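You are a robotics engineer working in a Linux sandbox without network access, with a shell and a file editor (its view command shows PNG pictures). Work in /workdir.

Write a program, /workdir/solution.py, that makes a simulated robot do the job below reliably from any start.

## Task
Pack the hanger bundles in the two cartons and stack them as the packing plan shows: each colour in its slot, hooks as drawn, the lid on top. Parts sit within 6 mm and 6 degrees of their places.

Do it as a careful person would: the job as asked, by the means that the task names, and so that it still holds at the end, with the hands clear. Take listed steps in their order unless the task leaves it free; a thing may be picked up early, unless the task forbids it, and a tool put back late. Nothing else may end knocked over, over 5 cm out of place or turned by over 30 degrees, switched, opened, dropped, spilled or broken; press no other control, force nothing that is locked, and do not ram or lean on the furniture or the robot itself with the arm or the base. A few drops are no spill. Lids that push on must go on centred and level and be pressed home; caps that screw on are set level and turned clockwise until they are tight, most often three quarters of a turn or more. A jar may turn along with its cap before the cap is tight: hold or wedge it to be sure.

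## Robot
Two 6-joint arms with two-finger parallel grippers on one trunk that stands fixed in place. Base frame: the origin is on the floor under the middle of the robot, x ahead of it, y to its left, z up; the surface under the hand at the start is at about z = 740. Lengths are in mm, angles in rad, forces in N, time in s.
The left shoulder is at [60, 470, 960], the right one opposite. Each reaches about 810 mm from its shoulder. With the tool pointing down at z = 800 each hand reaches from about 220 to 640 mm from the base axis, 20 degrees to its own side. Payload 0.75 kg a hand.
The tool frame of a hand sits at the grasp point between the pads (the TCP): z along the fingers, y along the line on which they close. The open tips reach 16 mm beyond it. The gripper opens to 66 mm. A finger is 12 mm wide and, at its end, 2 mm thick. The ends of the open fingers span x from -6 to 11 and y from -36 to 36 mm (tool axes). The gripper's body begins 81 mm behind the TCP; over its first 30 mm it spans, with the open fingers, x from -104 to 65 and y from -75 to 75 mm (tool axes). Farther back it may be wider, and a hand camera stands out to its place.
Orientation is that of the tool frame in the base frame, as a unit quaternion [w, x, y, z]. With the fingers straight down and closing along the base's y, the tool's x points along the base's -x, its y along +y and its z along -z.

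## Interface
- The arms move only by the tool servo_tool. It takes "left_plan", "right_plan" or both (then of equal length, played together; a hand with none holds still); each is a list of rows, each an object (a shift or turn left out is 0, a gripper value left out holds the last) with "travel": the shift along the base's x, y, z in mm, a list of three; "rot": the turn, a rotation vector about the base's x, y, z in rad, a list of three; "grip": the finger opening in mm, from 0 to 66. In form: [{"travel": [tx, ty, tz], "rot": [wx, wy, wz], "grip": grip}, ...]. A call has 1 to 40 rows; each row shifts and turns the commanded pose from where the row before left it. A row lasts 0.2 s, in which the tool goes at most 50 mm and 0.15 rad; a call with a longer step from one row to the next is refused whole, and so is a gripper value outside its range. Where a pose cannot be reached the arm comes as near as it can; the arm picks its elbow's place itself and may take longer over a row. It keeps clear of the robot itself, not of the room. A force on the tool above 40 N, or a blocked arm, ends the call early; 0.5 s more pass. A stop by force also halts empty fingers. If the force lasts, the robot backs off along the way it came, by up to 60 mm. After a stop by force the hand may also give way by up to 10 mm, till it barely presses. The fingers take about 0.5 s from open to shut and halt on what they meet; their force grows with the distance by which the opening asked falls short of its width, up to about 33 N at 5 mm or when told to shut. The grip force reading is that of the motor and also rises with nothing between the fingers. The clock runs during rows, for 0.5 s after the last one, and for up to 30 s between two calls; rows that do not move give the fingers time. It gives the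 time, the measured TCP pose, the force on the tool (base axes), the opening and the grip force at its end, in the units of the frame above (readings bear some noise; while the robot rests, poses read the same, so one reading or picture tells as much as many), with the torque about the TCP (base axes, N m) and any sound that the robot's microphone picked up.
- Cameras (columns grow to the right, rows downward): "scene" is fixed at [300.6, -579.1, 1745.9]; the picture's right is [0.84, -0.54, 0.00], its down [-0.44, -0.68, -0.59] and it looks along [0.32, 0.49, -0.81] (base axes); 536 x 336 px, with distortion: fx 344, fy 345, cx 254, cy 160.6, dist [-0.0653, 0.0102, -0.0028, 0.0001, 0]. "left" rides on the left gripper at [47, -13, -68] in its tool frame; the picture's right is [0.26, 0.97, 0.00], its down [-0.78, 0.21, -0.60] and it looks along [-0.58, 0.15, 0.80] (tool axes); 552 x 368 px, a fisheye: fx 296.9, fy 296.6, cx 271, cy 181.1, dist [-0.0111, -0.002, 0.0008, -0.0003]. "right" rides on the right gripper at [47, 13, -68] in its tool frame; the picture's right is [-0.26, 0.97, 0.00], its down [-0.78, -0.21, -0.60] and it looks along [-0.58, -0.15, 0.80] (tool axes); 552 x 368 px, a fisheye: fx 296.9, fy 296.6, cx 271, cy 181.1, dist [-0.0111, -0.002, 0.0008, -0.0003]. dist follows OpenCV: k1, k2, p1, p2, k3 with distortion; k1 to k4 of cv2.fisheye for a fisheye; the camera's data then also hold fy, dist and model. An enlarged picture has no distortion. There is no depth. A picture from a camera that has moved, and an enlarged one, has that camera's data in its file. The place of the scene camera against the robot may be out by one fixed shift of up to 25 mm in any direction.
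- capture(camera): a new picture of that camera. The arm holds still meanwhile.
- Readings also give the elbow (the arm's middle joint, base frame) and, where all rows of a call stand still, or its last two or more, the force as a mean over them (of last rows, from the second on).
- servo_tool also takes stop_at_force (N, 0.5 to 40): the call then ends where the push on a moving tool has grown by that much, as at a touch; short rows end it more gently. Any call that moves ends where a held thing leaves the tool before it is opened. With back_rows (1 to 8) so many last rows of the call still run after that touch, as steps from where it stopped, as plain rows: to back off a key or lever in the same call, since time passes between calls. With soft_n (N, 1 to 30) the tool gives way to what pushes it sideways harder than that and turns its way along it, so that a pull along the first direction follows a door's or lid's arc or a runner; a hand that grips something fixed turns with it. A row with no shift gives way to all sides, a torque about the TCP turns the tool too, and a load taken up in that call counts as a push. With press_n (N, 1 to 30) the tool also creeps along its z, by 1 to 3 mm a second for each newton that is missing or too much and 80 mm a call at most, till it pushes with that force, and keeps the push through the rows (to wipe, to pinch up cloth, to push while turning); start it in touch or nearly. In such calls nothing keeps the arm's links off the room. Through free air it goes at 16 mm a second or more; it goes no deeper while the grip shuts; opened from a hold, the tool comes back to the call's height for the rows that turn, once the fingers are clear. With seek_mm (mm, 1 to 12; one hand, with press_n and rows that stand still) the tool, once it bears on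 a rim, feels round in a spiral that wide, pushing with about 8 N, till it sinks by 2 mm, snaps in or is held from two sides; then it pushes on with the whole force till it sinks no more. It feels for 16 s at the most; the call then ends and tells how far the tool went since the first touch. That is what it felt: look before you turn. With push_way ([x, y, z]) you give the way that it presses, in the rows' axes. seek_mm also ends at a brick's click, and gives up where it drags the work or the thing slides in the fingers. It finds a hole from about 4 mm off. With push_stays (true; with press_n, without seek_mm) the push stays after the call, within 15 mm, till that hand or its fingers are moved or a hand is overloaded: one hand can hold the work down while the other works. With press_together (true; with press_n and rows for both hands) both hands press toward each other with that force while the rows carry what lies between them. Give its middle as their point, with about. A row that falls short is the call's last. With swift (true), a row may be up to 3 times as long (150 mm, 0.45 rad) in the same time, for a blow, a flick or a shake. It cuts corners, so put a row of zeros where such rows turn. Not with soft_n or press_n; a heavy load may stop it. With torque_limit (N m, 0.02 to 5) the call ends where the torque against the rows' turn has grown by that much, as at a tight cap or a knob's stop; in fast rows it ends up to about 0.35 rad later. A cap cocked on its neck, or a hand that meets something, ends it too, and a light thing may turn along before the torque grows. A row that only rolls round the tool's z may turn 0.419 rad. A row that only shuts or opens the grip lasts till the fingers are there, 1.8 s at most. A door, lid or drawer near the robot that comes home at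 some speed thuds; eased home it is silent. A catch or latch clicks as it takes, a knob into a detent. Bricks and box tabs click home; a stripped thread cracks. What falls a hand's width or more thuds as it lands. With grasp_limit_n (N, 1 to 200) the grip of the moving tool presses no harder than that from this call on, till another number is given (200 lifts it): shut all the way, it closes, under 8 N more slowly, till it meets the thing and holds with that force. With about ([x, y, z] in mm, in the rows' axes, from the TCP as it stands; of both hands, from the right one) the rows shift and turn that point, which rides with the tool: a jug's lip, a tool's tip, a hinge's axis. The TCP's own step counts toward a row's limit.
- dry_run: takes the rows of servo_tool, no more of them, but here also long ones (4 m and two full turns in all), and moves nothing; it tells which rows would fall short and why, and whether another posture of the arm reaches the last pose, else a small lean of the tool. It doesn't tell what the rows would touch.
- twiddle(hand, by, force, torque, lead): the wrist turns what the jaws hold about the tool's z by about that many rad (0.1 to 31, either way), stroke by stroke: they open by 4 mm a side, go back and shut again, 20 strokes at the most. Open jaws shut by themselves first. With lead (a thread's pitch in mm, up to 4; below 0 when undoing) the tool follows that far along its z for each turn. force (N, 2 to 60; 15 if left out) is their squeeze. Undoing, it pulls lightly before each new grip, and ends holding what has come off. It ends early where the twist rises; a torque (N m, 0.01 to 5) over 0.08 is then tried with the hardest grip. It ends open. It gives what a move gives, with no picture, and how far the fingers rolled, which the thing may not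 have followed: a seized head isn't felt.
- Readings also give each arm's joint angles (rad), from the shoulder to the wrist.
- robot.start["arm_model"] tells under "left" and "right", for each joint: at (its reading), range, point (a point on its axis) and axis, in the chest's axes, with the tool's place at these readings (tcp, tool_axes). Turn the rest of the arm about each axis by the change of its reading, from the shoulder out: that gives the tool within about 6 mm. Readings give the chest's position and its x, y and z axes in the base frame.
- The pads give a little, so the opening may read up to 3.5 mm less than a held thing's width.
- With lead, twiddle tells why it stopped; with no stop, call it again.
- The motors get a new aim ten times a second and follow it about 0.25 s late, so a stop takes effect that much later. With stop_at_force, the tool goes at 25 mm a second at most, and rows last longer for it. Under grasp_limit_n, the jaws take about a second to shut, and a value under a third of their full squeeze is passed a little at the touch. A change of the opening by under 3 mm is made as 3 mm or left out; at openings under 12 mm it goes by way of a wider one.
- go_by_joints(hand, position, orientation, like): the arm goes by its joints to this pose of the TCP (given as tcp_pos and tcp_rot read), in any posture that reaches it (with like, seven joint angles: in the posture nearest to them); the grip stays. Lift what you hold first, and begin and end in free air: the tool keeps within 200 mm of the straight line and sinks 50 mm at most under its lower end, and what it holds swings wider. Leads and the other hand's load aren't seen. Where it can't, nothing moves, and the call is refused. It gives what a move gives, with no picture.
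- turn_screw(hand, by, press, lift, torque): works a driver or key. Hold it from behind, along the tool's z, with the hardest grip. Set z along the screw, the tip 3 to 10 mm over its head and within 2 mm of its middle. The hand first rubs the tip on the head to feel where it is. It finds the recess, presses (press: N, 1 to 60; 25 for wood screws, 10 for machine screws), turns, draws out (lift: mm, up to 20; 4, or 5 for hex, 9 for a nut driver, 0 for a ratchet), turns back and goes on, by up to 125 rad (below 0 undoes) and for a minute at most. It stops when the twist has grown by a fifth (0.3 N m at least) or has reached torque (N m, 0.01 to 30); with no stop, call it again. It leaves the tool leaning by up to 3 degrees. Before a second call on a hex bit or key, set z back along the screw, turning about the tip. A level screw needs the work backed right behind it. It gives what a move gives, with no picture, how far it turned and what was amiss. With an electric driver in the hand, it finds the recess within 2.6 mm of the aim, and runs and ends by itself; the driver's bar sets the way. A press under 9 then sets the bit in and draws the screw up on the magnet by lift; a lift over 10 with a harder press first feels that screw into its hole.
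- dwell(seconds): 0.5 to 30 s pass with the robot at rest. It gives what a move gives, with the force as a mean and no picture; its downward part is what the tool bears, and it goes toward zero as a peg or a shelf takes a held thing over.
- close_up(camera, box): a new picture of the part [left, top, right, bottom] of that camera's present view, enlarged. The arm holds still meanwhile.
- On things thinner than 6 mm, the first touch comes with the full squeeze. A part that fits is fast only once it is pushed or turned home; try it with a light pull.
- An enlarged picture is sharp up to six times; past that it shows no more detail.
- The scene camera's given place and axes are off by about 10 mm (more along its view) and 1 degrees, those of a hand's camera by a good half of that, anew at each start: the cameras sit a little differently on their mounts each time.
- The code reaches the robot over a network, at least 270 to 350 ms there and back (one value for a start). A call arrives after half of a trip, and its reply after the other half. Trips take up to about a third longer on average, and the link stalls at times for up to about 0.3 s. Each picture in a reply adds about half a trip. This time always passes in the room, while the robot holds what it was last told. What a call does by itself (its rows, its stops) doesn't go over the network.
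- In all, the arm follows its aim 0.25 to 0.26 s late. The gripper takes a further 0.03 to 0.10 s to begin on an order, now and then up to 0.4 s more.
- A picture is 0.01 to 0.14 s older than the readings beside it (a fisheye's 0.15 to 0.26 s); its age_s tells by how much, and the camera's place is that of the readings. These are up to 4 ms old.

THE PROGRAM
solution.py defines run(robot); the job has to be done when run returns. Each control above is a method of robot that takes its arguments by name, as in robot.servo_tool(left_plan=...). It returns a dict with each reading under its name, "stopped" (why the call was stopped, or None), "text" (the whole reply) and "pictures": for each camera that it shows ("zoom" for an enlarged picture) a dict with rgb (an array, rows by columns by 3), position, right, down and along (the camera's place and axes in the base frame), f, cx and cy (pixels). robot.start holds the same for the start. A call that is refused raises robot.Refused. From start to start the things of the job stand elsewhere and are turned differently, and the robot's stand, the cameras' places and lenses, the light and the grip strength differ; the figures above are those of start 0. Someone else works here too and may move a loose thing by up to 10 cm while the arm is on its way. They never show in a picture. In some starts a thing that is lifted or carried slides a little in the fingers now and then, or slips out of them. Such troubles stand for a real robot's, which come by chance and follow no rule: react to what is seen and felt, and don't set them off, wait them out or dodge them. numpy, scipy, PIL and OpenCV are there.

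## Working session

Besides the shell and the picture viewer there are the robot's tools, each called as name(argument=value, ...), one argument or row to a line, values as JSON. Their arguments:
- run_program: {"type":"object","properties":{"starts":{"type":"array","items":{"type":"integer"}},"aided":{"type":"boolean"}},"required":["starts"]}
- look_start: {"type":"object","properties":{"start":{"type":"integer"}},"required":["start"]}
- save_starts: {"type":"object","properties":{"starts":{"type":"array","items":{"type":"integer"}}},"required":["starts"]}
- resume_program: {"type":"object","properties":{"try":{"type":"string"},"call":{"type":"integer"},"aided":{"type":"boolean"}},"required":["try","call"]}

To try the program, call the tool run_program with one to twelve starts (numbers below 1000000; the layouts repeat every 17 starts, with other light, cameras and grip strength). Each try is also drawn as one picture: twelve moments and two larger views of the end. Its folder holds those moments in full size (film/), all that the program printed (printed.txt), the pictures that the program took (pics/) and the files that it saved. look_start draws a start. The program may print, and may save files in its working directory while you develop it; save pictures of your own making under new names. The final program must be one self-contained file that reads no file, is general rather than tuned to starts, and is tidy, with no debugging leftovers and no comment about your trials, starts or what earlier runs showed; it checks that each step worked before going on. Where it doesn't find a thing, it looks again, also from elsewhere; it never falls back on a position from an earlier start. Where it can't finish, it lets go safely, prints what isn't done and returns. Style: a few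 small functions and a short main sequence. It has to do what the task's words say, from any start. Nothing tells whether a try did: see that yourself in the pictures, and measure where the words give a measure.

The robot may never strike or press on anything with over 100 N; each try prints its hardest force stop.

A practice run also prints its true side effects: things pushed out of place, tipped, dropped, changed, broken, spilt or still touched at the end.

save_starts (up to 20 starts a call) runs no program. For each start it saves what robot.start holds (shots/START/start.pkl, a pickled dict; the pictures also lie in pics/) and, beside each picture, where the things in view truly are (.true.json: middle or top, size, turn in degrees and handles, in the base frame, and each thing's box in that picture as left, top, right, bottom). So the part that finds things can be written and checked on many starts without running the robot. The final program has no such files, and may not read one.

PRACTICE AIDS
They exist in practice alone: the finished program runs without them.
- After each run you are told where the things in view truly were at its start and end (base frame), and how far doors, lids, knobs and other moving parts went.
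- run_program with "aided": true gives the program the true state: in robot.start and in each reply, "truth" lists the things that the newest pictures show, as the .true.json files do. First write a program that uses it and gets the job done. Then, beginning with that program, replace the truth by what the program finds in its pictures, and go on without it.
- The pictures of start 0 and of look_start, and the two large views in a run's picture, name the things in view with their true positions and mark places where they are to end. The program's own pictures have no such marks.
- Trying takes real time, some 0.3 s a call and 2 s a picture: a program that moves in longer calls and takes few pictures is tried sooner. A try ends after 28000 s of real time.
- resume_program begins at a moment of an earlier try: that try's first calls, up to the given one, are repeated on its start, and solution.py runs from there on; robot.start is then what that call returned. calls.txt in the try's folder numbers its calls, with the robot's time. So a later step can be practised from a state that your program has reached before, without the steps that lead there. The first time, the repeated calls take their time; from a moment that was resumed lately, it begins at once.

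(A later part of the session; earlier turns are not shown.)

```bash
cd /workdir; cat src/40_vision.py src/50_survey.py
```

```text
# -------------------------------------------------------------------- vision

class View:
    """One picture, with the eye that took it."""

    def __init__(self, picture, eye):
        self.picture, self.eye, self.q = picture, eye, eye.q
        self.rgb = cv2.GaussianBlur(picture['rgb'].astype(np.float32), (0, 0), .7)
        self.rgb /= np.percentile(self.rgb[..., 0], 90)
        r, g, b = np.moveaxis(self.rgb, 2, 0)
        self.channels = np.dstack([r - .6 * b, (r - b) / (r + b + .1), self.rgb.max(2), (b - r) / (r + b + .1),
                                   (r + b - 2 * g) / (r + g + .1), (g - b) / (g + b + .1), self.rgb.min(2)])
        self.covered = np.zeros(r.shape, np.uint8)
        self.covered[:3] = self.covered[-3:] = self.covered[:, :3] = self.covered[:, -3:] = 1

    def cover_fingers(self):
        for s in (-1, 1):
            corners = apply(inv(self.eye.mount()), finger_corners(self.eye.width, s))
            for a, b in zip(corners, corners[1:]):
                pixels = self.project(np.linspace(a, b, 4).reshape(-1, 3))
                cv2.fillConvexPoly(self.covered, cv2.convexHull(pixels.round().astype(np.int32)), 1)
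        self.covered = cv2.dilate(self.covered, np.ones((5, 5)))

    def pose(self):
        return self.eye.camera(self.q)[0]

    def project(self, points):
        """Pixels of points in the camera's frame."""
        c, k = self.picture, self.picture.get('dist')
        x, y, z = np.moveaxis(points, -1, 0)
        if c.get('model') == 'fisheye':
            r = np.hypot(x, y) + 1e-9
            t = np.arctan2(r, z)
            scale = t * np.polyval([*k[::-1], 1], np.minimum(t * t, 3)) / r
            x, y = x * scale, y * scale
        else:
            x, y = np.clip([x, y] / np.maximum(z, 1), -1.5, 1.5)
            if k is not None:
                rr = x * x + y * y
                scale = 1 + rr * (k[0] + rr * (k[1] + rr * k[4]))
                x, y = (x * scale + 2 * k[2] * x * y + k[3] * (rr + 2 * x * x),
                        y * scale + 2 * k[3] * x * y + k[2] * (rr + 2 * y * y))
        return np.stack([c['f'] * x + c['cx'], c.get('fy', c['f']) * y + c['cy']], -1)

    def at(self, image, pixels):
        """Nearest values of an image."""
        u = np.clip(pixels + .5, 0, np.array(self.covered.shape[::-1]) - 1).astype(int)
        return image[u[..., 1], u[..., 0]]

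    def covers(self, points):
        """Which points of the camera's frame are outside the picture or behind the fingers."""
        return (points[:, 2] < 10) | (self.at(self.covered, self.project(points)) > 0)

    def tints(self, points):
        """The names of the colours at those points of the camera's frame that the picture shows."""
        values = self.at(self.channels, self.project(points[~self.covers(points)]))[:, None, BLUE:WHITE]
        return np.array(list(TINTS))[norm(values - list(TINTS.values())).argmin(1)]


def hits(points, boxes):
    """How far before each point of the camera's frame its line of sight enters each box; nan if it doesn't."""
    back, inner = inv(boxes).astype(np.float32), (1 - .3 / half_sizes(boxes))[..., None].astype(np.float32)
    rays = back[:, :3, :3] @ points.T.astype(np.float32) + 1e-12
    near, far = ((s * inner - back[:, :3, 3:]) / rays for s in (-1, 1))
    enter, leave = np.minimum(near, far).max(1), np.maximum(near, far).min(1)
    return np.where((enter < leave) & (leave > 0), (1 - enter) * norm(points), np.nan)


def trace(view, edges, T):
    """Pixels of edge points, their normals, and how far a twist of T moves them along these."""
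    points = apply(T, edges[:, :3])
    pixels = view.project(points)
    slope = (view.project(points[:, None] + .01 * T[:3, :3].T) - pixels[:, None]) / .01
    normals = np.einsum('ni,nij->nj', edges[:, 3:6], slope) @ [[0, 1], [-1, 0]]
    normals /= norm(normals)[:, None] + 1e-9
    push = np.einsum('nij,nj->ni', slope, normals)
    side = np.where((push * edges[:, 6:9]).sum(1) < 0, -1, 1)[:, None]
    normals, push = normals * side, push * side
    return pixels - normals * edges[:, 10:11], normals, np.c_[push, np.cross(edges[:, :3], push)]


def nearest_steps(view, edges, pixels, normals, reach):
    """How far along each normal the picture steps up; nan where it doesn't."""
    s = np.arange(-reach - 1, reach + 1.1, .5)
    line = (pixels[:, None] + s[:, None] * normals[:, None]).astype(np.float32)
    each = np.arange(len(edges))
    values = cv2.remap(view.channels, line, None, cv2.INTER_LINEAR)[each, :, edges[:, 9].astype(int)]
    rise = values[:, 2:] - values[:, :-2]
    a, b, c = rise[:, :-2], rise[:, 1:-1], rise[:, 2:]
    worth = ((b >= a) & (b > c) & (b > .02)) * np.minimum(b, .12) * np.exp(-(s[2:-2] / reach) ** 2)
    best = each, worth.argmax(1)
    found = s[2:-2][best[1]] + .25 * (a - c)[best] / ((a - 2 * b + c)[best] - 1e-9)
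    return np.where(worth[best] > 0, found, np.nan)


class Fit:
    """A shape laid on the edges of a view: its pose in the camera's frame and how well it is known."""

    def __init__(self, view, shape, guess, cov, screens=()):
        self.view, self.shape, self.guess, self.screens = view, shape, guess, np.reshape(screens, (-1, 4, 4))
        self.pose, self.prior, self.count, self.share = guess, np.linalg.inv(cov), 0, 0
        self.look()
        if len(self.edges) < 16:
            return
        moves = trace(view, self.edges, guess)[2]
        doubt = np.sqrt(np.percentile(np.einsum('ni,ij,nj->n', moves, cov, moves), 75))
        starts = self.likely_twists(cov, doubt) if doubt > 2.5 else [np.zeros(6)]
        tries = [self.refine(twist, (7, 5, 3)) for twist in starts]
        twist = max(tries, key=lambda t: t[1].sum() - t[0] @ self.prior @ t[0] / 2)[0]
        self.pose = guess @ exp(twist)
        self.look()
        if len(self.edges) >= 16:
            twist, met, self.weight, self.pull = self.refine(twist, (3, 2, 2))
            ways = [met[abs(self.edges[:, 3:6]).argmax(1) == axis] for axis in (X, Y)]
            self.pose, self.count = guess @ exp(twist), met.sum()
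            self.share = min([met.mean()] + [way.mean() + .15 for way in ways if len(way) >= 12])

    def look(self):
        """Keep the edge points that can be seen."""
        edges = self.shape.edges.copy()
        sides = np.cross(edges[:, :3] - inv(self.pose)[:3, 3], edges[:, 3:6])
        sides *= (np.sign((sides * edges[:, 6:9]).sum(1)) / norm(sides))[:, None]
        edges[:, :3] -= sides * edges[:, 11:]
        self.edges = edges[self.shows(edges[:, :3] - 1.3 * sides * (edges[:, 11:] > 0), edges[:, 9])]

    def shows(self, points, colours):
        """Which points are in plain view, with nothing of that colour behind them."""
        points = apply(self.pose, points)
        seen = ~self.view.covers(points)
        before = hits(points[seen], np.vstack([self.pose @ self.shape.boxes, self.screens]))
        alike = np.r_[self.shape.colours, [WARM] * len(self.screens)][:, None] == colours[seen]
        seen[seen] = ~((before > 2) | alike & (before < np.inf)).any(0)
        return seen

    def likely_twists(self, cov, doubt):
        view, edges = self.view, self.edges[::1 + len(self.edges) // 90]
        normals, each = trace(view, edges, self.guess)[1], np.arange(len(edges))
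        soft = cv2.GaussianBlur(view.channels, (0, 0), np.clip(doubt / 8, 1, 2.5))
        rises = np.stack([cv2.Sobel(soft, -1, 1, 0), cv2.Sobel(soft, -1, 0, 1)], -1) / 8
        twists, kept = np.zeros((1, 6)), []
        for scale, count in ((1.3, 1500), (.3, 800), (.12, 500)):
            twists = twists[np.arange(count) % len(twists)] + RANDOM.multivariate_normal(np.zeros(6), cov * scale ** 2, count)
            pixels = view.project(apply(self.guess @ exp(twists), edges[:, :3]))
            rise = (view.at(rises, pixels)[:, each, edges[:, 9].astype(int)] * normals).sum(-1)
            order = np.argsort(-np.clip(rise, -.01, .025).sum(1))[:40]
            twists, pixels = twists[order], pixels[order]
        for i in range(len(twists)):
            if all(abs(((pixels[i] - pixels[j]) * normals).sum(1)).mean() > 2.5 for j in kept):
                kept.append(i)
        return twists[kept[:4]]

    def refine(self, twist, reaches):
        for reach in reaches:
            pixels, normals, moves = trace(self.view, self.edges, self.guess @ exp(twist))
            gaps = np.nan_to_num(nearest_steps(self.view, self.edges, pixels, normals, reach), nan=99)
            for _ in range(3):
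                weights = (1 + (gaps / (.35 * reach)) ** 2) ** -2 / (.6 * reach) ** 2
                weight = moves.T @ (moves * weights[:, None])
                change = np.linalg.solve(weight + self.prior, moves.T @ (weights * gaps) - self.prior @ twist)
                twist, gaps = twist + change, gaps - moves @ change
        return twist, abs(gaps) < .9, weight, self.prior @ twist


# ------------------------------------------------- calibration and placement

class SceneCamera:
    name, q, jitter = 'scene', np.zeros(6), spread(.4, .4, 2.5, .01, .01, .03)

    def __init__(self, picture):
        self.stated, self.error = stated_pose(picture), np.zeros(6)
        self.doubt = np.linalg.inv(spread(18, 18, 22, 1.2, 1.2, 1.2))

    def camera(self, q):
        T = np.broadcast_to(self.stated @ exp(self.error), np.shape(q)[:-1] + (4, 4))
        return T, adjoint(T)


class Place:
    """Where a thing stands between two disturbances."""

    def __init__(self, T, cov):
        self.first, self.doubt, self.error = T, np.linalg.inv(cov), np.zeros(6)

    def pose(self):
        return self.first @ exp(self.error)

    def again(self, cov):
        """A new place about here, as high and as level as this one was first taken to be."""
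        return Place(self.first @ exp(self.error * [1, 1, 0, 0, 0, 1]), cov)


class Survey:
    """Finds the errors of arms and cameras and the places of things from all sightings together."""

    def __init__(self, eyes):
        self.sightings = {eye: [] for eye in eyes}
        self.solve()

    def expect(self, view, place):
        """Pose of a place in a view's frame, and its covariance."""
        camera, twists = view.eye.camera(view.q)
        T = place.pose()
        moves, span = -adjoint(inv(T)) @ twists, self.spans[view.eye]
        if place in self.spans:
            moves, span = np.c_[moves, np.eye(6)], np.r_[span, self.spans[place]]
        cov = moves @ self.cov[np.ix_(span, span)] @ moves.T
        cov += carried(inv(T) @ camera, view.eye.jitter) + (0 if place in self.spans else inv(place.doubt))
        return inv(camera) @ T, cov

    def add(self, fit, place):
        """Note a sighting of a place, or (with None) of the eye's own fingers."""
        jitter = carried(inv(fit.pose), fit.view.eye.jitter) * (.2 if place is None else 1)
        scale = min(1, 150 / fit.count)
        blur = scale * inv(np.eye(6) + scale * fit.weight @ jitter)
        self.sightings[fit.view.eye].append((fit.view.q, place, inv(fit.pose), blur @ fit.weight, blur @ fit.pull))
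        self.solve()

    def vagueness(self, place, points):
        """The largest standard deviation of points at a place, given the calibration."""
        span = self.spans.get(place)
        covs = carried(pose(*-points.T), inv(place.doubt if span is None else self.weight[np.ix_(span, span)]))
        return np.linalg.eigvalsh(covs[:, :3, :3]).max() ** .5

    def forget(self, place):
        for sightings in self.sightings.values():
            sightings[:] = [sighting for sighting in sightings if sighting[1] is not place]

    def solve(self):
        places = (sighting[1] for sightings in self.sightings.values() for sighting in sightings if sighting[1])
        unknowns = list(dict.fromkeys([*self.sightings, *places]))
        ends = np.cumsum([len(unknown.error) for unknown in unknowns])
        self.spans = {unknown: np.arange(end - len(unknown.error), end) for unknown, end in zip(unknowns, ends)}
        for _ in range(2):
            H, g = np.zeros((ends[-1], ends[-1])), np.zeros(ends[-1])
            for unknown, span in self.spans.items():
                H[np.ix_(span, span)], g[span] = unknown.doubt, unknown.doubt @ unknown.error
            for eye in self.sightings:
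                if self.sightings[eye]:
                    self.gather(eye, H, g)
            self.weight, self.cov = H, inv(H)
            for unknown, span in self.spans.items():
                unknown.error = unknown.error - self.cov[span] @ g

    def gather(self, eye, H, g):
        q, places, back, weights, pulls = zip(*self.sightings[eye])
        cameras, twists = eye.camera(np.array(q))
        T = np.array([place.pose() if place else camera @ inv(eye.mount()) for place, camera in zip(places, cameras)])
        misses, slopes = log(np.array(back) @ inv(cameras) @ T), -adjoint(inv(T)) @ twists
        for place, miss, moves, weight, pull in zip(places, misses, slopes, weights, pulls):
            if place:
                moves, span = np.c_[moves, np.eye(6)], np.r_[self.spans[eye], self.spans[place]]
            else:
                moves, span = moves[:, 15:], self.spans[eye][15:]
            trust = 1 / (1 + miss @ weight @ miss / 30)
            H[np.ix_(span, span)] += trust * moves.T @ weight @ moves
            g[span] += trust * moves.T @ (weight @ miss - pull)


def sight_fingers(survey, view):
    """Find where the camera sits on its hand."""
    arm, span = view.eye, survey.spans[view.eye][15:]
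    cov = carried(arm.mount(), survey.cov[np.ix_(span, span)] + .2 * arm.jitter)
    fit = Fit(view, fingers_shape(arm.width), inv(arm.mount()), cov)
    if fit.share > .6:
        survey.add(fit, None)
```

```bash
cd /workdir; cat src/55_finding.py src/60_planning.py src/65_reading.py
```

```text
# ------------------------------------------------------------------- finding

CELL, BORDER = 5, 56
GROUND = np.moveaxis(np.mgrid[-30:1330:CELL, -930:930:CELL], 0, -1)
YAWS = np.arange(36) * np.pi / 36
CREST = np.array([(s * x, 0, z) for s in (-1, 1) for x, z in [(8, 125), (17, 118), *((x, 73 - .364 * x) for x in range(30, 125, 13))]])


class Search:
    """Tries shapes at every yaw and place on the table in one view."""

    def __init__(self, view):
        self.view, self.layers = view, {}
        self.picture = cv2.GaussianBlur(view.channels, (0, 0), .8)
        self.picture[view.covered > 0] = np.nan

    def shifted(self, cell, channel):
        """What the view shows at that many cells from each place."""
        x, y, level = cell
        if level not in self.layers:
            points = np.dstack([GROUND, np.full(GROUND.shape[:2], TABLE + level * CELL)])
            pixels = self.view.project(apply(inv(self.view.pose()), points))
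            self.layers[level] = np.moveaxis(self.view.at(self.picture, pixels), 2, 0).copy()
        return self.layers[level][channel, BORDER + x:x - BORDER, BORDER + y:y - BORDER]

    def scores(self, pairs, channels, full, yaws=YAWS):
        """How much higher the view is at the first point of each pair than at the second."""
        cells = np.round(apply(pose(yaw=yaws)[:, None], pairs) / CELL).astype(int)
        return np.array([sum(np.nan_to_num(np.clip(self.shifted(a, c) - self.shifted(b, c), -full, full), copy=False)
                             for (a, b), c in zip(turned, channels)) for turned in cells]) / (full * len(pairs))

    def places(self, shape, height):
        """The likeliest poses of a carton, the lid or the card that high over the table."""
        edges, yaws = shape.placed(pose(z=height)).edges[::len(shape.edges) // 80], YAWS - np.pi * (shape is CARD)
        ways = edges[:, 6:9] / norm(edges[:, 6:9])[:, None]
        pairs = edges[:, None, :3] + [[4], [-7]] * ways[:, None]
        return (raised(T, height) for T in peaks(self.scores(pairs, edges[:, 9].astype(int), .15, yaws), yaws, .15))

    def racks(self):
        """The likeliest poses of a row of seven bundles."""
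        pairs = [(p, p + (0, aside, 0)) for p in CREST for aside in (-20, 20)]
        pairs += [((s * 118, 0, 24), (s * x, 0, 11)) for s in (-1, 1) for x in (140, 145, 150, 155)]
        pairs = np.add(pairs, (0, 0, RACK_FLOOR))
        single = np.max([self.scores(pairs, [c] * len(pairs), .25) for c in COLOURS.values()], 0)
        slots = np.round(apply(pose(yaw=YAWS), RACK_SLOTS[:, :3, 3])[..., :2] / CELL).astype(int)
        rows = [sum(np.roll(layer, -cell, (0, 1)) for cell in cells) / 7 for layer, cells in zip(single, slots)]
        return peaks(np.array(rows), YAWS, .4)


def peaks(scores, yaws, least):
    """The best poses that lie well apart."""
    for _ in range(8):
        k, i, j = np.unravel_index(scores.argmax(), scores.shape)
        if scores[k, i, j] < least:
            return
        yield pose(*GROUND[BORDER + i, BORDER + j], TABLE, yaws[k])
        scores[np.arange(k - 3, k + 4) % len(yaws), max(i - 4, 0):i + 5, max(j - 4, 0):j + 5] = -1


# ------------------------------------------------------------------ planning

FIXED = [box((-400, 1300), (-1200, 1200), (0, TABLE)), box((-400, 185), (-650, 650), (0, 835)),
         box((-400, -40), (-150, 150), (0, 1600)), box((-40, 135), (400, 540), (0, 1010)),
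         box((-40, 135), (-540, -400), (0, 1010))]
UNKNOWN = box((200, 1000), (-650, 650), (TABLE, 900))
BODY_POINTS = surface(FOREARM, 45), surface(HAND, 28), surface(FINGERS, 28)
JOINT_MM = np.array([450, 450, 350, 130, 190, 110])
MARGIN, STEP_COST = 15, 3
SET_DOWN = spread(3, 3, .6, .15, .15, 1.5)


class Thing:
    """Something that rides on a base: a place of its own, an arm or another thing."""

    def __init__(self, name, shape, base=None, offset=np.eye(4), colour=None):
        self.name, self.shape, self.base, self.offset, self.colour, self.misses = name, shape, base, offset, colour, 0

    def pose(self):
        return self.base.pose() @ self.offset

    def centre(self):
        return (self.pose() @ self.shape.hull[0])[:3, 3]

    def model(self, T=np.eye(4)):
        return self.shape.placed(T, COLOURS.get(self.colour, LIGHT))

    def rest_on(self, base, T):
        self.base, self.offset = base, inv(base.pose()) @ T

    def rides(self, *others):
        return self in others or isinstance(self.base, Thing) and self.base.rides(*others)


class Station:
    """Where a thing rests on a base, how far above that it is let go and is just clear, and where it comes in."""

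    def __init__(self, base, rest=np.eye(4), drop=0, hover=12, aside=0):
        self.base, self.rest, self.aside = base, rest, aside
        self.ways = raised(rest, [drop, hover, hover]) @ move(Y, [0, 0, aside])

    def poses(self):
        return self.base.pose() @ self.ways


def on_table(x, y, yaw):
    return Station(Place(pose(x, y, TABLE, yaw), SET_DOWN))


def on_carton(carton, height, yaw=0):
    return Station(carton, pose(z=height, yaw=yaw), -1, CARTON_HIGH - height + 5)


def in_carton(carton, slot, entry):
    rest = pose(0, (3 - slot) * SLOT_PITCH, FLOOR)
    return Station(carton, rest, 26, TOOTH_TIPS - FLOOR + 9, (slot - entry) * SLOT_PITCH)


def in_rack(rack, slot, turn):
    return Station(rack, slot @ move(RZ, turn), 10, RACK_TIPS - RACK_FLOOR + 8)


def body_points(arm, q):
    """Points on the forearm, the hand and the fingers."""
    frames = arm.frames(q)
    return [apply(frames[..., link, :, :], points) for link, points in zip((9, 14, 14), BODY_POINTS)]


def reach_costs(arms, shape, ways, grasps):
    """Strain of each arm and grasp over the poses of stations."""
    tools = ways[..., None, :, :] @ grasps
    tools = np.concatenate([tools, tools[..., :1, :, :, :] @ shape.back], -4)
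    return np.concatenate([strain(arm.solve(tools)).max(-2) for arm in arms], -1)


def route(arm, start, goal, obstacles, load=None, hold=np.eye(4)):
    """Joint waypoints around the obstacles that keep a load upright, or None."""
    def clearance(q):
        points = body_points(arm, q) + ([apply(arm.tool(q) @ hold, load.points)] if load else [])
        return gaps(np.concatenate(points, -2), obstacles).min(-1)

    def allowed(q):
        near_ends = norm((q[:, None] - ends) * JOINT_MM) / 5 + end_gaps - 3
        level = (arm.tool(q) @ hold)[:, 2, 2] > (least_level if load else -2)
        return level & (clearance(q) > np.minimum(near_ends.min(1), MARGIN))

    ends = np.array([start, goal])
    end_gaps, least_level = clearance(ends), min(.92, (arm.tool(start) @ hold)[2, 2] - .02)
    for width in (0, 50, 90, 140):
        count = 3 * width
        T = arm.tool(start + np.clip(RANDOM.uniform(-.2, 1.2, (count, 1)), 0, 1) * (goal - start)) @ hold
        shift = RANDOM.normal([0, 0, width], width, (count, 3))
        T[:, :3, :3] = pose(yaw=RANDOM.normal(0, width / 150, count) + (yaw_of(T) if load else 0))[:, :3, :3] @ (
            np.eye(3) if load else T[:, :3, :3])
        T[:, :3, 3] += shift
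        nodes = arm.solve(T @ inv(hold))
        nodes = nodes[within_reach(nodes)]
        path = shortest_way(np.vstack([ends, nodes[allowed(nodes)]]), allowed)
        if path is not None:
            return path


def shortest_way(nodes, allowed):
    """From node 0 to node 1 by straight joint moves, each checked only when it is wanted."""
    lengths, checked = norm((nodes[:, None] - nodes) * JOINT_MM) + 40, set()
    for _ in range(150):
        after = dijkstra(lengths, indices=1, return_predecessors=True)[1]
        if after[0] < 0:
            return None
        way = [0]
        while way[-1] != 1:
            i, j = way[-1], after[way[-1]]
            if (i, j) not in checked and not allowed(np.linspace(nodes[i], nodes[j], int(lengths[i, j] / 16))).all():
                lengths[i, j] = lengths[j, i] = np.inf
                break
            checked.add((i, j))
            way.append(j)
        else:
            return nodes[way[1:]]


class Planner:
    """Chooses grasps, ways and places for the arms among the things."""

    def __init__(self, arms):
        self.arms, self.stock, self.missing, self.table = arms, [], [], None

    @property
    def things(self):
        return [thing for thing in self.stock if not thing.rides(*self.missing)]

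    def hulls(self, *without):
        """Boxes around the things, and around where the missing ones may be."""
        known = [thing.pose() @ thing.shape.hull for thing in self.things if not thing.rides(*without)]
        vague = [thing.pose() @ grown(thing.shape.hull[0], (100, 100, 0)) if thing.base else UNKNOWN for thing in self.missing]
        return np.vstack([FIXED, *known, np.reshape(vague, (-1, 4, 4))])

    def other(self, arm):
        return self.arms[arm is self.arms[0]]

    def obstacles(self, arm, *without):
        return np.vstack([self.hulls(*without), self.other(arm).boxes()])

    def room(self, thing, spots):
        """How clear of the others and how far inside the known table a thing would stand at (x, y, yaw)."""
        foot = surface(thing.shape.hull[:1] @ np.diag([1, 1, 1e-3, 1]), 48)
        foot = np.unique(foot[abs(apply(inv(thing.shape.hull[0]), foot)).max(1) > .99] * [1, 1, 0], axis=0)
        points = apply(pose(spots[:, 0], spots[:, 1], TABLE + 25, spots[:, 2]), foot)
        inside = np.minimum(points[..., :2] - self.table[0], self.table[1] - points[..., :2]).min((1, 2))
        return gaps(points, self.hulls(thing)).min(1), inside

    def stops(self, thing):
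        """Free places on the table or in the racks at which a thing can be taken anew."""
        if thing.shape is BUNDLE:
            slots = [in_rack(rack, slot, turn) for rack in self.things if rack.shape is RACK for slot in RACK_SLOTS for turn in TURNS]
            taken = np.array([other.pose() @ BUNDLE.hull[0] for other in self.things if other.shape is BUNDLE and other is not thing])
            return [slot for slot in slots if gaps(apply(slot.poses()[0], BUNDLE.feet), taken).min() > 10]
        spots = RANDOM.uniform([*self.table[0], -np.pi], [*self.table[1], np.pi], (3000, 3))
        spots = np.vstack([spots, [*thing.pose()[:2, 3], yaw_of(thing.pose())] + RANDOM.normal(0, [50, 50, .7], (300, 3))])
        clear, inside = self.room(thing, spots)
        return [on_table(*spot) for spot in RANDOM.permutation(spots[(clear > MARGIN + 3) & (inside > -10)])[:160]]

    def stack_spot(self, carton, tiers):
        """The (x, y, yaw) from which the slots of both tiers are easiest to fill with their bundles."""
        spots = np.mgrid[self.table[0, 0] + 60:740:22, -450:450:15, -np.pi:np.pi:np.pi / 12].reshape(3, -1).T
        for step in (1, .4, .15):
            clear, inside = self.room(carton, spots)
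            usable = (clear > 7) & (inside > -40)
            spots, costs = spots[usable], ((25 - clear) / 14) ** 2 + (np.minimum(inside, 0) / 22) ** 2
            costs = costs[usable] + sum(self.tier_costs(spots, NESTED * i, bundles) for i, bundles in enumerate(tiers))
            if not np.isfinite(costs).any():
                raise Trouble('no place for the stack')
            best = spots[np.argsort(costs)[:10]]
            spots = np.vstack([best, best.repeat(40, 0) + RANDOM.normal(0, step * np.array([12, 10, .1]), (400, 3))])
        return best[0]

    def tier_costs(self, spots, height, bundles):
        ways = pose(0, [[-3 * SLOT_PITCH], [3 * SLOT_PITCH]], [TOOTH_TIPS + 8, CARTON_HIGH + MARGIN + 3])
        tools = pose(spots[:, 0], spots[:, 1], TABLE + height, spots[:, 2])[:, None, None] @ ways
        costs = np.concatenate([strain(arm.solve(tools[..., None, :, :] @ BUNDLE.grasps)) for arm in self.arms], -1)
        put = np.maximum(costs[:, :, 0].max(1), costs[:, :, 1].min(1)) + np.tile(BUNDLE.effort, 2)
        ways = np.array([self.open_way(bundle, Station(bundle)).poses() for bundle in bundles])
        take, turned = (reach_costs(self.arms, BUNDLE, ways @ move(RZ, turn), BUNDLE.grasps) for turn in (0, np.pi))
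        by_a_stop = STEP_COST + (put + np.minimum(take, turned).min(0)).min(1)
        return np.minimum((put + take[:, None]).min(2), by_a_stop).mean(0)

    def open_way(self, thing, station):
        """Raise a station's last pose until the thing is above all low things near it."""
        others = self.hulls(thing)
        others = others[others[:, 2, 3] + abs(others[:, 2, :3]).sum(1) < (station.base.pose() @ station.rest)[2, 3] + 145]
        for _ in range(40):
            if gaps(apply(station.poses()[2], thing.shape.points), others).min() > MARGIN + 1:
                break
            station.ways[2] = raised(station.ways[2], 4)
        return station

    def fits(self, arm, thing, grasp, station):
        """Whether the arm has room to hold a thing at a station and to come and go."""
        ways = station.poses()
        q = arm.solve(np.vstack([ways @ grasp, [ways[0] @ grasp @ thing.shape.back]]))
        forearm, hand, fingers = body_points(arm, q)
        others = self.hulls(thing)
        return (abs(np.diff(q[[3, 0, 1, 2]], axis=0)).max() < 1.2
                and gaps(np.hstack([forearm, hand]), others).min() > 2
                and gaps(hand[0], ways[0] @ thing.shape.hull).min() > 2
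                and (thing.shape is BUNDLE or gaps(fingers, others).min() > 2))

    def first_move(self, thing, goals, stops):
        """The first arm and grasp, and all stations, of the moves that bring a thing to one of the goals."""
        shape, stations = thing.shape, [self.open_way(thing, s) for s in (Station(thing), *goals, *stops)]
        holds = [(arm, grasp) for arm in self.arms for grasp in shape.grasps]
        ways = np.array([station.poses() for station in stations])
        costs = reach_costs(self.arms, shape, ways, shape.grasps)
        costs[1:] = np.maximum(costs[1:], reach_costs(self.arms, shape, ways[1:], shape.squared))
        costs, checked = costs + [[abs(station.aside) / 80] for station in stations], set()
        while chain := cheapest_chain(costs, np.tile(shape.effort, 2) + STEP_COST, len(goals)):
            for s, g in chain:
                if (s, g) not in checked and not self.fits(holds[g][0], thing, holds[g][1], stations[s]):
                    costs[s, g] = np.inf
                    break
                checked.add((s, g))
            else:
                s, g = chain[1]
                arm, grasp = holds[g]
                if route(arm, *arm.solve(ways[[0, s], 2] @ grasp), self.hulls(thing), shape, inv(grasp)) is not None:
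                    return arm, grasp, [stations[0]] + [stations[s] for s, g in chain[1::2]]
                costs[0, g] = np.inf
        raise Trouble(f'no way to move the {thing.name}')


def cheapest_chain(costs, effort, goals):
    """(station, grasp) at both ends of each move from station 0 to one of the goals that follow it."""
    to_go = np.full(len(costs), np.inf)
    to_go[1:goals + 1] = 0
    for _ in range(4):
        holding = (costs + to_go[:, None]).min(0) + effort
        to_go = np.minimum(to_go, (costs + holding).min(1))
    chain, s = [], 0
    while 0 < to_go[s] < np.inf:
        g = np.argmin(costs[s] + holding)
        chain.append((s, g))
        s = np.argmin(costs[:, g] + to_go)
        chain.append((s, g))
    return chain


# ------------------------------------------------------------------- reading

ARC = pose(0, 0, 84.5) @ move(RY, -35 * DEG)  # where a hook's closed side joins its neck


class Mark:
    """Points on a thing whose colours are votes on a question."""

    def __init__(self, thing, points, question=None, meanings=None, avoid=(), behind=(), near=900):
        self.thing, self.points, self.question, self.meanings, self.near = thing, points, question, meanings, near
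        self.avoid, self.behind = np.reshape(avoid, (-1, 4, 4)), np.reshape(behind, (-1, 4, 4))

    def centre(self):
        return apply(self.thing.pose(), self.points).mean(0)

    def plain(self, camera, screens):
        """Those of the points, in a camera's frame, that are near enough and that nothing hides or mimics."""
        T = inv(camera) @ self.thing.pose()
        points = apply(T, self.points)
        points = points[np.isnan(hits(points, T @ self.avoid)).all(0) & (norm(points) < self.near)]
        if len(self.behind):
            points = points[(hits(points, T @ self.behind) < 0).any(0)]
        return points[~(hits(points, inv(camera) @ screens) > 2).any(0)] if len(points) else points


def band_marks(carton, other):
    """On which side a carton has its band, and which carton has the yellow one."""
    for turn in TURNS:
        points = apply(move(RZ, turn), grid(range(-110, 111, 20), -91, (80, 95)))
        yield Mark(carton, points, carton, {'yellow': turn, 'green': turn, 'gold': np.pi - turn})
        yield Mark(carton, points, 'yellow', {'yellow': carton, 'green': other})


def plan_marks(card):
    """The band and the seven colours of each tier, and which way the hooks are drawn."""
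    rows = 36 + 30.2 * np.arange(7)[::-1]
    for tier, x in enumerate((-158, -9.5)):
        strip = grid(x + np.array([-39, -36, 88, 91]), 0, (16, 20, 24, 28))
        yield Mark(card, apply(CARD_LEAN, strip), ('band', tier), {c: c for c in ('yellow', 'green')})
        for slot, z in enumerate(rows):
            drawing = grid(x + np.arange(-15, 16, 5), 0, (z + 4, z + 7))
            yield Mark(card, apply(CARD_LEAN, drawing), (tier, slot), {c: c for c in COLOURS})
        for turn in TURNS:
            hooks = grid(x + np.cos(turn) * np.array([2.8, 4]), 0, rows + 17.3)
            yield Mark(card, apply(CARD_LEAN, hooks), 'hooks', dict.fromkeys(('blue', 'pink', 'gold'), turn), near=410)


def hook_marks(rack, bundles):
    """On which side each hook is closed: there its colour shows, on the open side what lies behind."""
    sides = [(bundle, turn, bundle.offset @ move(RZ, turn) @ ARC) for bundle in bundles for turn in TURNS]
    for bundle, turn, T in sides:
        avoid = [other @ box((0, 22), (-10, 10), (-4.5, 4.5)) for _, _, other in sides if other is not T]
        avoid += [b.offset @ grown(part, 1.2) for b in bundles if b.colour == bundle.colour for part in BUNDLE.boxes]
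        behind = [b.offset @ grown(part, -1) for b in bundles if b.colour != 'white' for part in BUNDLE.boxes]
        meanings = {colour: turn if colour == bundle.colour else np.pi - turn for colour in COLOURS}
        yield Mark(rack, apply(T, grid((8, 11, 14, 17), (-6, -3, 0, 3, 6), 0)), bundle, meanings, avoid,
                   behind if bundle.colour == 'white' else (), 450)


def leader(votes, lead=12):
    """The answer that has a clear lead, or None."""
    (first, most), (_, second) = (votes.most_common(2) + [(None, 0)] * 2)[:2]
    return first if most >= lead + 1.5 * second else None
```

```bash
cd /workdir; cat src/70_scene.py src/80_job.py
```

```text
# --------------------------------------------------------------------- scene

AREAS = [grid((230, 950), ys, (TABLE, 900)) for ys in ((-620, 150), (-150, 620))]
JUST_FOUND = spread(50, 50, .4, .05, .05, 6)
RESTING = spread(1.5, 1.5, .4, .1, .1, .5)
JUST_PUT = spread(3, 3, 3, 1.3, 1.3, 1.2)


class Eyes(Planner):
    """Moves the cameras and keeps the known things and the calibration up to date from each picture."""

    def __init__(self, robot):
        super().__init__([Arm(robot, name) for name in ('left', 'right')])
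        self.robot, self.camera = robot, SceneCamera(robot.start['pictures']['scene'])
        self.overview = View(robot.start['pictures']['scene'], self.camera)
        self.survey, self.marks, self.votes = Survey(self.arms + [self.camera]), [], defaultdict(Counter)

    def travel(self, arm, T, load=None, **options):
        goal = arm.solve(T)
        held = (load.shape, load.offset) if load else ()
        path = route(arm, arm.q, goal, self.obstacles(arm, load), *held) if within_reach(goal, 2 * DEG) else None
        if path is None:
            raise Trouble(f'no way for the {arm.name} arm')
        arm.follow(path, **options)

    def park(self, *arms):
        for arm in arms:
            T = pointing(270, 540 * arm.side, 1100, 0)
            if norm((arm.tool() - T)[:3, 3]) > 30:
                self.travel(arm, T, grip=66)

    def aim(self, arm, point, distance, marks=()):
        """Bring a hand's camera to a new view of a point that shows much of the marks; False if there is none."""
        around, spin = RANDOM.uniform(-np.pi, np.pi, (2, 4000))
        cameras = (pose(*point, around) @ move(RY, np.arccos(RANDOM.uniform(.35, 1, 4000)))
                   @ move(Z, distance * RANDOM.uniform(.8, 1.2, 4000)) @ move(RX, np.pi) @ move(RZ, spin) @ move(RX, -.17))
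        q = arm.solve(cameras @ inv(arm.mount()))
        costs = strain(q) + abs(norm((q - arm.q) * JOINT_MM) - 350) / 500
        best = np.argsort(costs)[:min(200, np.isfinite(costs).sum())]
        best = best[gaps(np.hstack(body_points(arm, q[best])), self.obstacles(arm)).min(-1, initial=999) > 50][:80]
        screens = self.screens(arm)
        for i in sorted(best, key=lambda i: costs[i] - sum(len(m.plain(cameras[i], screens)) ** .5 for m in marks))[:3]:
            path = route(arm, arm.q, q[i], self.obstacles(arm))
            if path is not None:
                arm.follow(path, grip=66, rest=1)
                return True
        return False

    def screens(self, eye, *without):
        """Boxes that may hide things from an eye."""
        return np.vstack([arm.boxes() for arm in self.arms if arm is not eye] + [
            thing.pose() @ thing.shape.boxes for thing in self.things if thing not in without])

    def look(self, arm):
        view = View(self.robot.capture(camera=arm.name)['pictures'][arm.name], arm)
        if arm.width > 60:
            sight_fingers(self.survey, view)
        view.cover_fingers()
        return self.study(view)

    def zoom(self, points):
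        pixels = self.overview.project(apply(inv(self.overview.pose()), points))
        size = np.array(self.overview.covered.shape[::-1]) - 1
        corners = [*np.clip(pixels.min(0) - 6, 0, size - 40), *np.clip(pixels.max(0) + 6, 40, size)]
        reply = self.robot.close_up(camera='scene', box=[float(value) for value in corners])
        return self.study(View(reply['pictures']['zoom'], self.camera))

    def study(self, view):
        for thing in self.things:
            if isinstance(thing.base, Place) and thing.shape is not BUNDLE and (thing.shape is not RACK or self.marks):
                self.sight(view, thing)
        return view

    def sight(self, view, thing, narrow=1, sure=0):
        """Look for a thing where it is expected and, if it is there, learn from it."""
        parts = [part for part in self.things if part.base is thing and thing.shape is RACK]
        shape = joined([thing.model()] + [part.model(part.offset) for part in parts])
        guess, cov = self.survey.expect(view, thing.base)
        fit = Fit(view, shape, guess, cov * narrow, inv(view.pose()) @ self.screens(view.eye, thing, *parts))
        if fit.share < thing.shape.trust + sure or fit.count < 25 + 700 * sure:
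            thing.misses += len(fit.edges) > 80 and fit.share < .6 * thing.shape.trust
            return False
        self.survey.add(fit, thing.base)
        thing.misses = 0
        self.read(view, thing, view.pose() @ fit.pose)
        return True

    def read(self, view, thing, T):
        """Count the votes of the marks on a thing that the view shows at that pose."""
        camera, screens = thing.pose() @ inv(T) @ view.pose(), self.screens(view.eye)
        for mark in self.marks:
            if mark.thing is thing:
                tints = view.tints(mark.plain(camera, screens))
                self.votes[mark.question].update(mark.meanings[tint] for tint in tints if tint in mark.meanings)

    def views(self, arm, things):
        """Pictures of things: from an arm as it stands, from the scene camera, and from the other arm."""
        yield self.look(arm)
        points = np.vstack([surface(thing.pose() @ thing.shape.hull, 400) for thing in things])
        yield self.zoom(points)
        marks = [Mark(thing, thing.shape.edges[::6, :3]) for thing in things]
        for _ in range(4):
            if self.aim(self.other(arm), points.mean(0), 400, marks):
                yield self.look(self.other(arm))

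    def measure(self, arm, precision, *things):
        """Locate things anew, in the hand or at rest, to about that many mm."""
        held = [thing for thing in things if thing.base is arm]
        for thing in things:
            thing.misses = 0
            if thing in held:
                thing.rest_on(Place(thing.pose(), carried(inv(thing.offset), thing.shape.give)), thing.pose())
            elif thing.base in self.survey.spans:
                thing.base = thing.base.again(RESTING)
        try:
            for _ in self.views(arm, things):
                vague = {thing: self.survey.vagueness(thing.base, thing.shape.feet) / precision for thing in things}
                if max(vague.values()) < 1 or any(thing.misses >= 2 for thing in things):
                    break
        finally:
            for thing in held:
                self.survey.forget(thing.base)
                thing.rest_on(arm, thing.pose())
        self.park(self.other(arm))
        for thing in things:
            if thing.misses >= 2 or vague[thing] > 1.6:
                thing.misses = 2
                raise Trouble(f'the {thing.name} is not seen where it should be')


class Scene(Eyes):
    """Finds the things and reads the plan."""

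    def __init__(self, robot):
        super().__init__(robot)
        self.cartons, self.racks = ([Thing(name, shape) for _ in range(2)] for name, shape in (('carton', CARTON), ('rack', RACK)))
        self.lid, self.card = Thing('lid', LID), Thing('packing plan', CARD)
        self.stock = [*self.cartons, self.lid, self.card, *self.racks]
        self.missing, self.views_taken = list(self.stock), Counter()
        self.marks = [*band_marks(*self.cartons), *band_marks(*self.cartons[::-1]), *plan_marks(self.card)]

    def take_stock(self):
        """The carton of each tier with its colours from the back to the band."""
        for _ in range(3):
            self.explore()
            answers = {question: leader(votes) for question, votes in self.votes.items()}
            plan = [[answers[tier, slot] for slot in range(7)] for tier in range(2)]
            if sorted(plan[0] + plan[1]) == sorted(bundle.colour for bundle in self.bundles()):
                break
            for rack in self.racks:
                self.lose(rack)
        else:
            raise Trouble('the bundles do not match the plan')
        for thing in self.cartons + self.bundles():
            thing.offset = thing.offset @ move(RZ, answers[thing] + answers['hooks'] * (thing.shape is BUNDLE))
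        corners = surface(self.hulls()[len(FIXED):], 400)[:, :2]
        self.table, self.marks = np.array([corners.min(0), corners.max(0)]), []
        self.cartons.sort(key=lambda carton: (carton is answers['yellow']) != (answers['band', 0] == 'yellow'))
        for carton, name in zip(self.cartons, ('lower carton', 'upper carton')):
            carton.name = name
        return plan

    def bundles(self):
        return [thing for thing in self.stock if thing.shape is BUNDLE]

    def explore(self):
        """Look around until all things are found and read and the arms are calibrated."""
        for _ in range(4):
            self.drop_missed()
            if self.missing:
                self.park(*self.arms)
                for area in AREAS:
                    self.discover(self.zoom(area))
            for arm in self.arms:
                for _ in range(14):
                    if wishes := self.wishes(arm):
                        self.park(self.other(arm))
                        self.inspect(arm, *wishes[RANDOM.integers(len(wishes))])
            if not self.missing and not self.unread():
                return
        raise Trouble(f'cannot make out the {(self.missing or [self.unread()[0].thing])[0].name}')

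    def unread(self):
        return [mark for mark in self.marks if mark.thing in self.things and leader(self.votes[mark.question]) is None]

    def wishes(self, arm):
        """Points on an arm's side that its camera should see, with the distance and the marks there."""
        wishes, unread = [], self.unread()
        if self.views_taken[arm] < 10:
            wishes += [(thing.centre(), 400) for thing in self.things if thing.shape in (CARTON, LID)]
        if self.views_taken[arm] >= 4:
            wishes += [(mark.centre(), 210 if mark.thing.shape is RACK else 350, [m for m in unread if m.thing is mark.thing])
                       for mark in unread]
        for thing in self.missing * 2:
            anywhere = RANDOM.uniform([300, 0, 800], [850, 450, 800]) * [1, arm.side, 1]
            wishes.append((thing.centre() if thing.base else anywhere, 420))
        return [wish for wish in wishes if wish[0][1] * arm.side > -170]

    def inspect(self, arm, *wish):
        if self.aim(arm, *wish):
            self.discover(self.look(arm))
            self.views_taken[arm] += 1
            self.drop_missed()
        if self.missing:
            self.discover(self.zoom(AREAS[RANDOM.integers(2)]))

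    def drop_missed(self):
        """Give up the places of things that were twice not seen there."""
        for thing in self.things:
            if thing.misses >= 2:
                self.lose(thing)

    def lose(self, thing):
        self.missing.append(thing)
        if self.marks:
            thing.base = None
        if thing.shape is RACK:
            self.stock = [other for other in self.stock if other.base is not thing]
            self.marks = [mark for mark in self.marks if mark.thing is not thing]
        elif thing.shape is CARTON:
            self.votes[thing], self.votes['yellow'] = Counter(), Counter()

    def discover(self, view):
        search = Search(view) if self.missing else None
        for thing in self.missing:
            others = np.array([other.pose() for other in self.things] + [pose()])
            height = NESTED * any(other.base is thing and other.shape is CARTON for other in self.stock)
            places = search.racks() if thing.shape is RACK else search.places(thing.shape, height)
            free = (T for T in places if norm((T - others)[:, :2, 3]).min() > 150)
            any(self.try_place(view, thing, T) for T in islice(free, 3))

    def try_place(self, view, thing, T):
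        """Take a missing thing to stand at a pose, if the view bears that out."""
        before = thing.base, thing.offset, self.stock, self.missing
        if thing.base and thing.shape is not CARD and np.cos(yaw_of(T) - yaw_of(thing.pose())) < 0:
            T = T @ move(RZ, np.pi)
        thing.base, thing.offset = Place(T, JUST_FOUND), np.eye(4)
        self.missing = [other for other in self.missing if other is not thing]
        bundles = self.bundles_in(view, thing) if thing.shape is RACK else []
        self.stock = self.stock + bundles
        if len(bundles) == 7 * (thing.shape is RACK) and self.sight(view, thing, .04, .1):
            self.marks += hook_marks(thing, bundles)
            return True
        thing.base, thing.offset, self.stock, self.missing = before
        return False

    def bundles_in(self, view, rack):
        """The bundles whose colours the view plainly shows in the slots of a rack."""
        bundles = []
        for slot in RACK_SLOTS:
            colour = leader(self.colours(view, rack, slot), 5)
            if colour in COLOURS:
                bundles.append(Thing(f'{colour} bundle', BUNDLE, rack, slot, str(colour)))
        return bundles

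    def colours(self, view, thing, T=np.eye(4)):
        """The colours that a view shows along the top of a bundle at that pose on a thing."""
        return Counter(view.tints(Mark(thing, apply(T, CREST), near=np.inf).plain(view.pose(), self.screens(view.eye))))


# ------------------------------------------------------------------- the job

class Packer:
    """Moves things from station to station."""

    def __init__(self, scene):
        self.scene = scene

    def holds(self, arm, thing):
        return thing.base is arm and abs(arm.width - thing.shape.thick) < thing.shape.thick / 5 + 1

    def check(self, arm, thing, precision, support=None):
        """Make sure of the hold on a thing, and measure it and the carton that it goes on or in."""
        if thing.base is arm and not self.holds(arm, thing):
            raise Trouble(f'the {thing.name} is not in the hand')
        things = [other for other in (thing, support) if isinstance(other, Thing) and other.shape in (CARTON, LID)]
        if things:
            self.scene.measure(arm, precision, *things)

    def take(self, arm, thing, grasp, station):
        scene, shape = self.scene, thing.shape
        scene.park(scene.other(arm))
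        scene.travel(arm, thing.pose() @ grasp @ shape.back, grip=shape.wide)
        self.check(arm, thing, 1.3)
        arm.settle(thing.pose() @ grasp @ shape.back, (2.5, 2, 4))
        arm.go(thing.pose() @ grasp @ move(Z, -14), speed=16)
        self.check(arm, thing, 1.5)
        arm.go(thing.pose() @ grasp, speed=16, grip=shape.snug)
        arm.settle(thing.pose() @ grasp, (2, 1, 1.5))
        start, tools = thing.pose(), station.poses() @ grasp
        arm.grip(0)
        off = log(inv(arm.tool()) @ start @ grasp) * [1, 0, 1, 0, 1, 0]
        thing.base, thing.offset = arm, exp(off) @ inv(grasp)
        if self.holds(arm, thing):
            arm.go(tools[1], raised(tools[2], 130 * abs(grasp[2, 1])))
        self.check(arm, thing, 2.5)

    def put(self, arm, thing, station):
        def tool(way, aside=0):
            return station.poses()[way] @ move(Y, aside) @ inv(thing.offset)

        shape = thing.shape
        self.scene.travel(arm, tool(2), thing)
        for aside in (0, 0, 2, -2):
            self.check(arm, thing, 2.5 if isinstance(station.base, Place) else 1.3 if shape is BUNDLE else .9, station.base)
            arm.settle(tool(2), (1.5, 3, 5), thing.offset, shape.feet)
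            arm.go(tool(1, aside), speed=20)
            arm.settle(tool(1, aside), (1.5 if shape is BUNDLE else .9, .9, 2.5), thing.offset, shape.feet)
            if self.lower(arm, thing, tool(1, aside), tool(0, aside)):
                return self.release(arm, thing, station)
            arm.go(tool(1), tool(2))
        raise Trouble(f'the {thing.name} does not go in')

    def lower(self, arm, thing, hover, rest):
        """Go down in stages; False where the thing stands on something."""
        for target in np.linspace(hover, rest, 2 + int((hover - rest)[2, 3] / 18.5))[1:]:
            arm.go(target, speed=10)
            if not self.holds(arm, thing):
                raise Trouble(f'the {thing.name} is not in the hand')
            if ((arm.tool() - target) @ thing.offset)[2, 3] > 5.5:
                return False
        return True

    def release(self, arm, thing, station):
        """Let go, draw back and see that the thing sits in its place."""
        shape, stacked = thing.shape, isinstance(station.base, Thing)
        arm.grip(shape.loose)
        rest = station.base.pose() @ station.rest
        thing.rest_on(station.base if shape is BUNDLE else Place(rest, JUST_PUT if stacked else SET_DOWN), rest)
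        arm.go(arm.tool() @ shape.back)
        if shape is BUNDLE:
            return self.see_bundle(arm, thing)
        self.check(arm, thing, 1.3, station.base)
        if stacked and (abs(apply(inv(station.base.pose() @ station.rest) @ thing.pose(), shape.feet) - shape.feet) > (5, 5, 4)).any():
            thing.rest_on(Place(thing.pose(), RESTING), thing.pose())
            raise Trouble(f'the {thing.name} is not seated')

    def see_bundle(self, arm, thing):
        pass

    def recover(self, arm, thing, stops):
        """Put a thing that is still held on a stop, or else set it down; draw back from it."""
        scene, shape = self.scene, thing.shape
        if thing.base is arm:
            grasp = inv(thing.offset)
            costs = reach_costs([arm], shape, np.array([stop.poses() for stop in stops]), grasp[None])[:, 0]
            usable = (stops[i] for i in np.argsort(costs) if costs[i] < np.inf and scene.fits(arm, thing, grasp, stops[i]))
            for stop in islice(usable, 3):
                with suppress(Trouble):
                    if self.holds(arm, thing):
                        arm.go(scene.open_way(thing, Station(thing, hover=0)).poses()[2] @ inv(thing.offset))
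                        self.put(arm, thing, stop)
        if self.holds(arm, thing):
            arm.play([{'travel': [0, 0, -10]}] * 40, stop_at_force=12)
        if thing.base is arm:
            thing.rest_on(Place(thing.pose(), RESTING), thing.pose())
            thing.misses = 2
        arm.grip(shape.loose)
        if gaps(arm.tool()[:3, 3], scene.hulls()) < 10:
            with suppress(Trouble):
                arm.go(arm.tool() @ shape.back)

    def bring(self, thing, goals):
        scene, later = self.scene, []
        for _ in range(9):
            scene.explore()
            stops = later[:-1] + scene.stops(thing)
            arm, grasp, (start, station, *later) = scene.first_move(thing, goals, stops)
            try:
                self.take(arm, thing, grasp, start)
                self.put(arm, thing, station)
                if station in goals:
                    return
            except Trouble as trouble:
                print(f'{trouble}: trying again')
                self.recover(arm, thing, stops)
        raise Trouble(f'the {thing.name} is not in its place')

    def pack(self, carton, bundles):
        shoulder = self.scene.arms[int(bundles[0].pose()[1, 3] < 0)].links[:3]
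        slots = list(range(7))[::1 if apply(inv(carton.pose()), [shoulder])[0, 1] < 0 else -1]
        for i, slot in enumerate(slots):
            self.bring(bundles[slot], [in_carton(carton, slot, entry) for entry in slots[i:]])

    def stack(self, lower, upper):
        self.bring(upper, [on_carton(lower, NESTED)])
        upper.base = upper.base.again(RESTING)
        lower.rest_on(upper, lower.pose())


def share_out(plan, racks, bundles):
    """The bundles for the slots of each carton, from the rack that suits it best."""
    tiers, left = [], list(bundles)
    for colours in plan:
        rack = max(racks, key=lambda rack: (Counter(colours) & Counter(b.colour for b in left if b.base is rack)).total())
        tiers.append([])
        for colour in colours:
            tiers[-1].append(max((b for b in left if b.colour == colour), key=lambda b: b.base is rack))
            left.remove(tiers[-1][-1])
    return tiers


def do_job(scene, packer):
    tiers = share_out(scene.take_stock(), scene.racks, scene.bundles())
    lower, upper = scene.cartons
    packer.bring(lower, [on_table(*scene.stack_spot(lower, tiers))])
    packer.pack(lower, tiers[0])
    packer.stack(lower, upper)
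    packer.pack(upper, tiers[1])
    packer.bring(scene.lid, [on_carton(upper, LID_SEAT, turn) for turn in TURNS])
    scene.park(*scene.arms)
```

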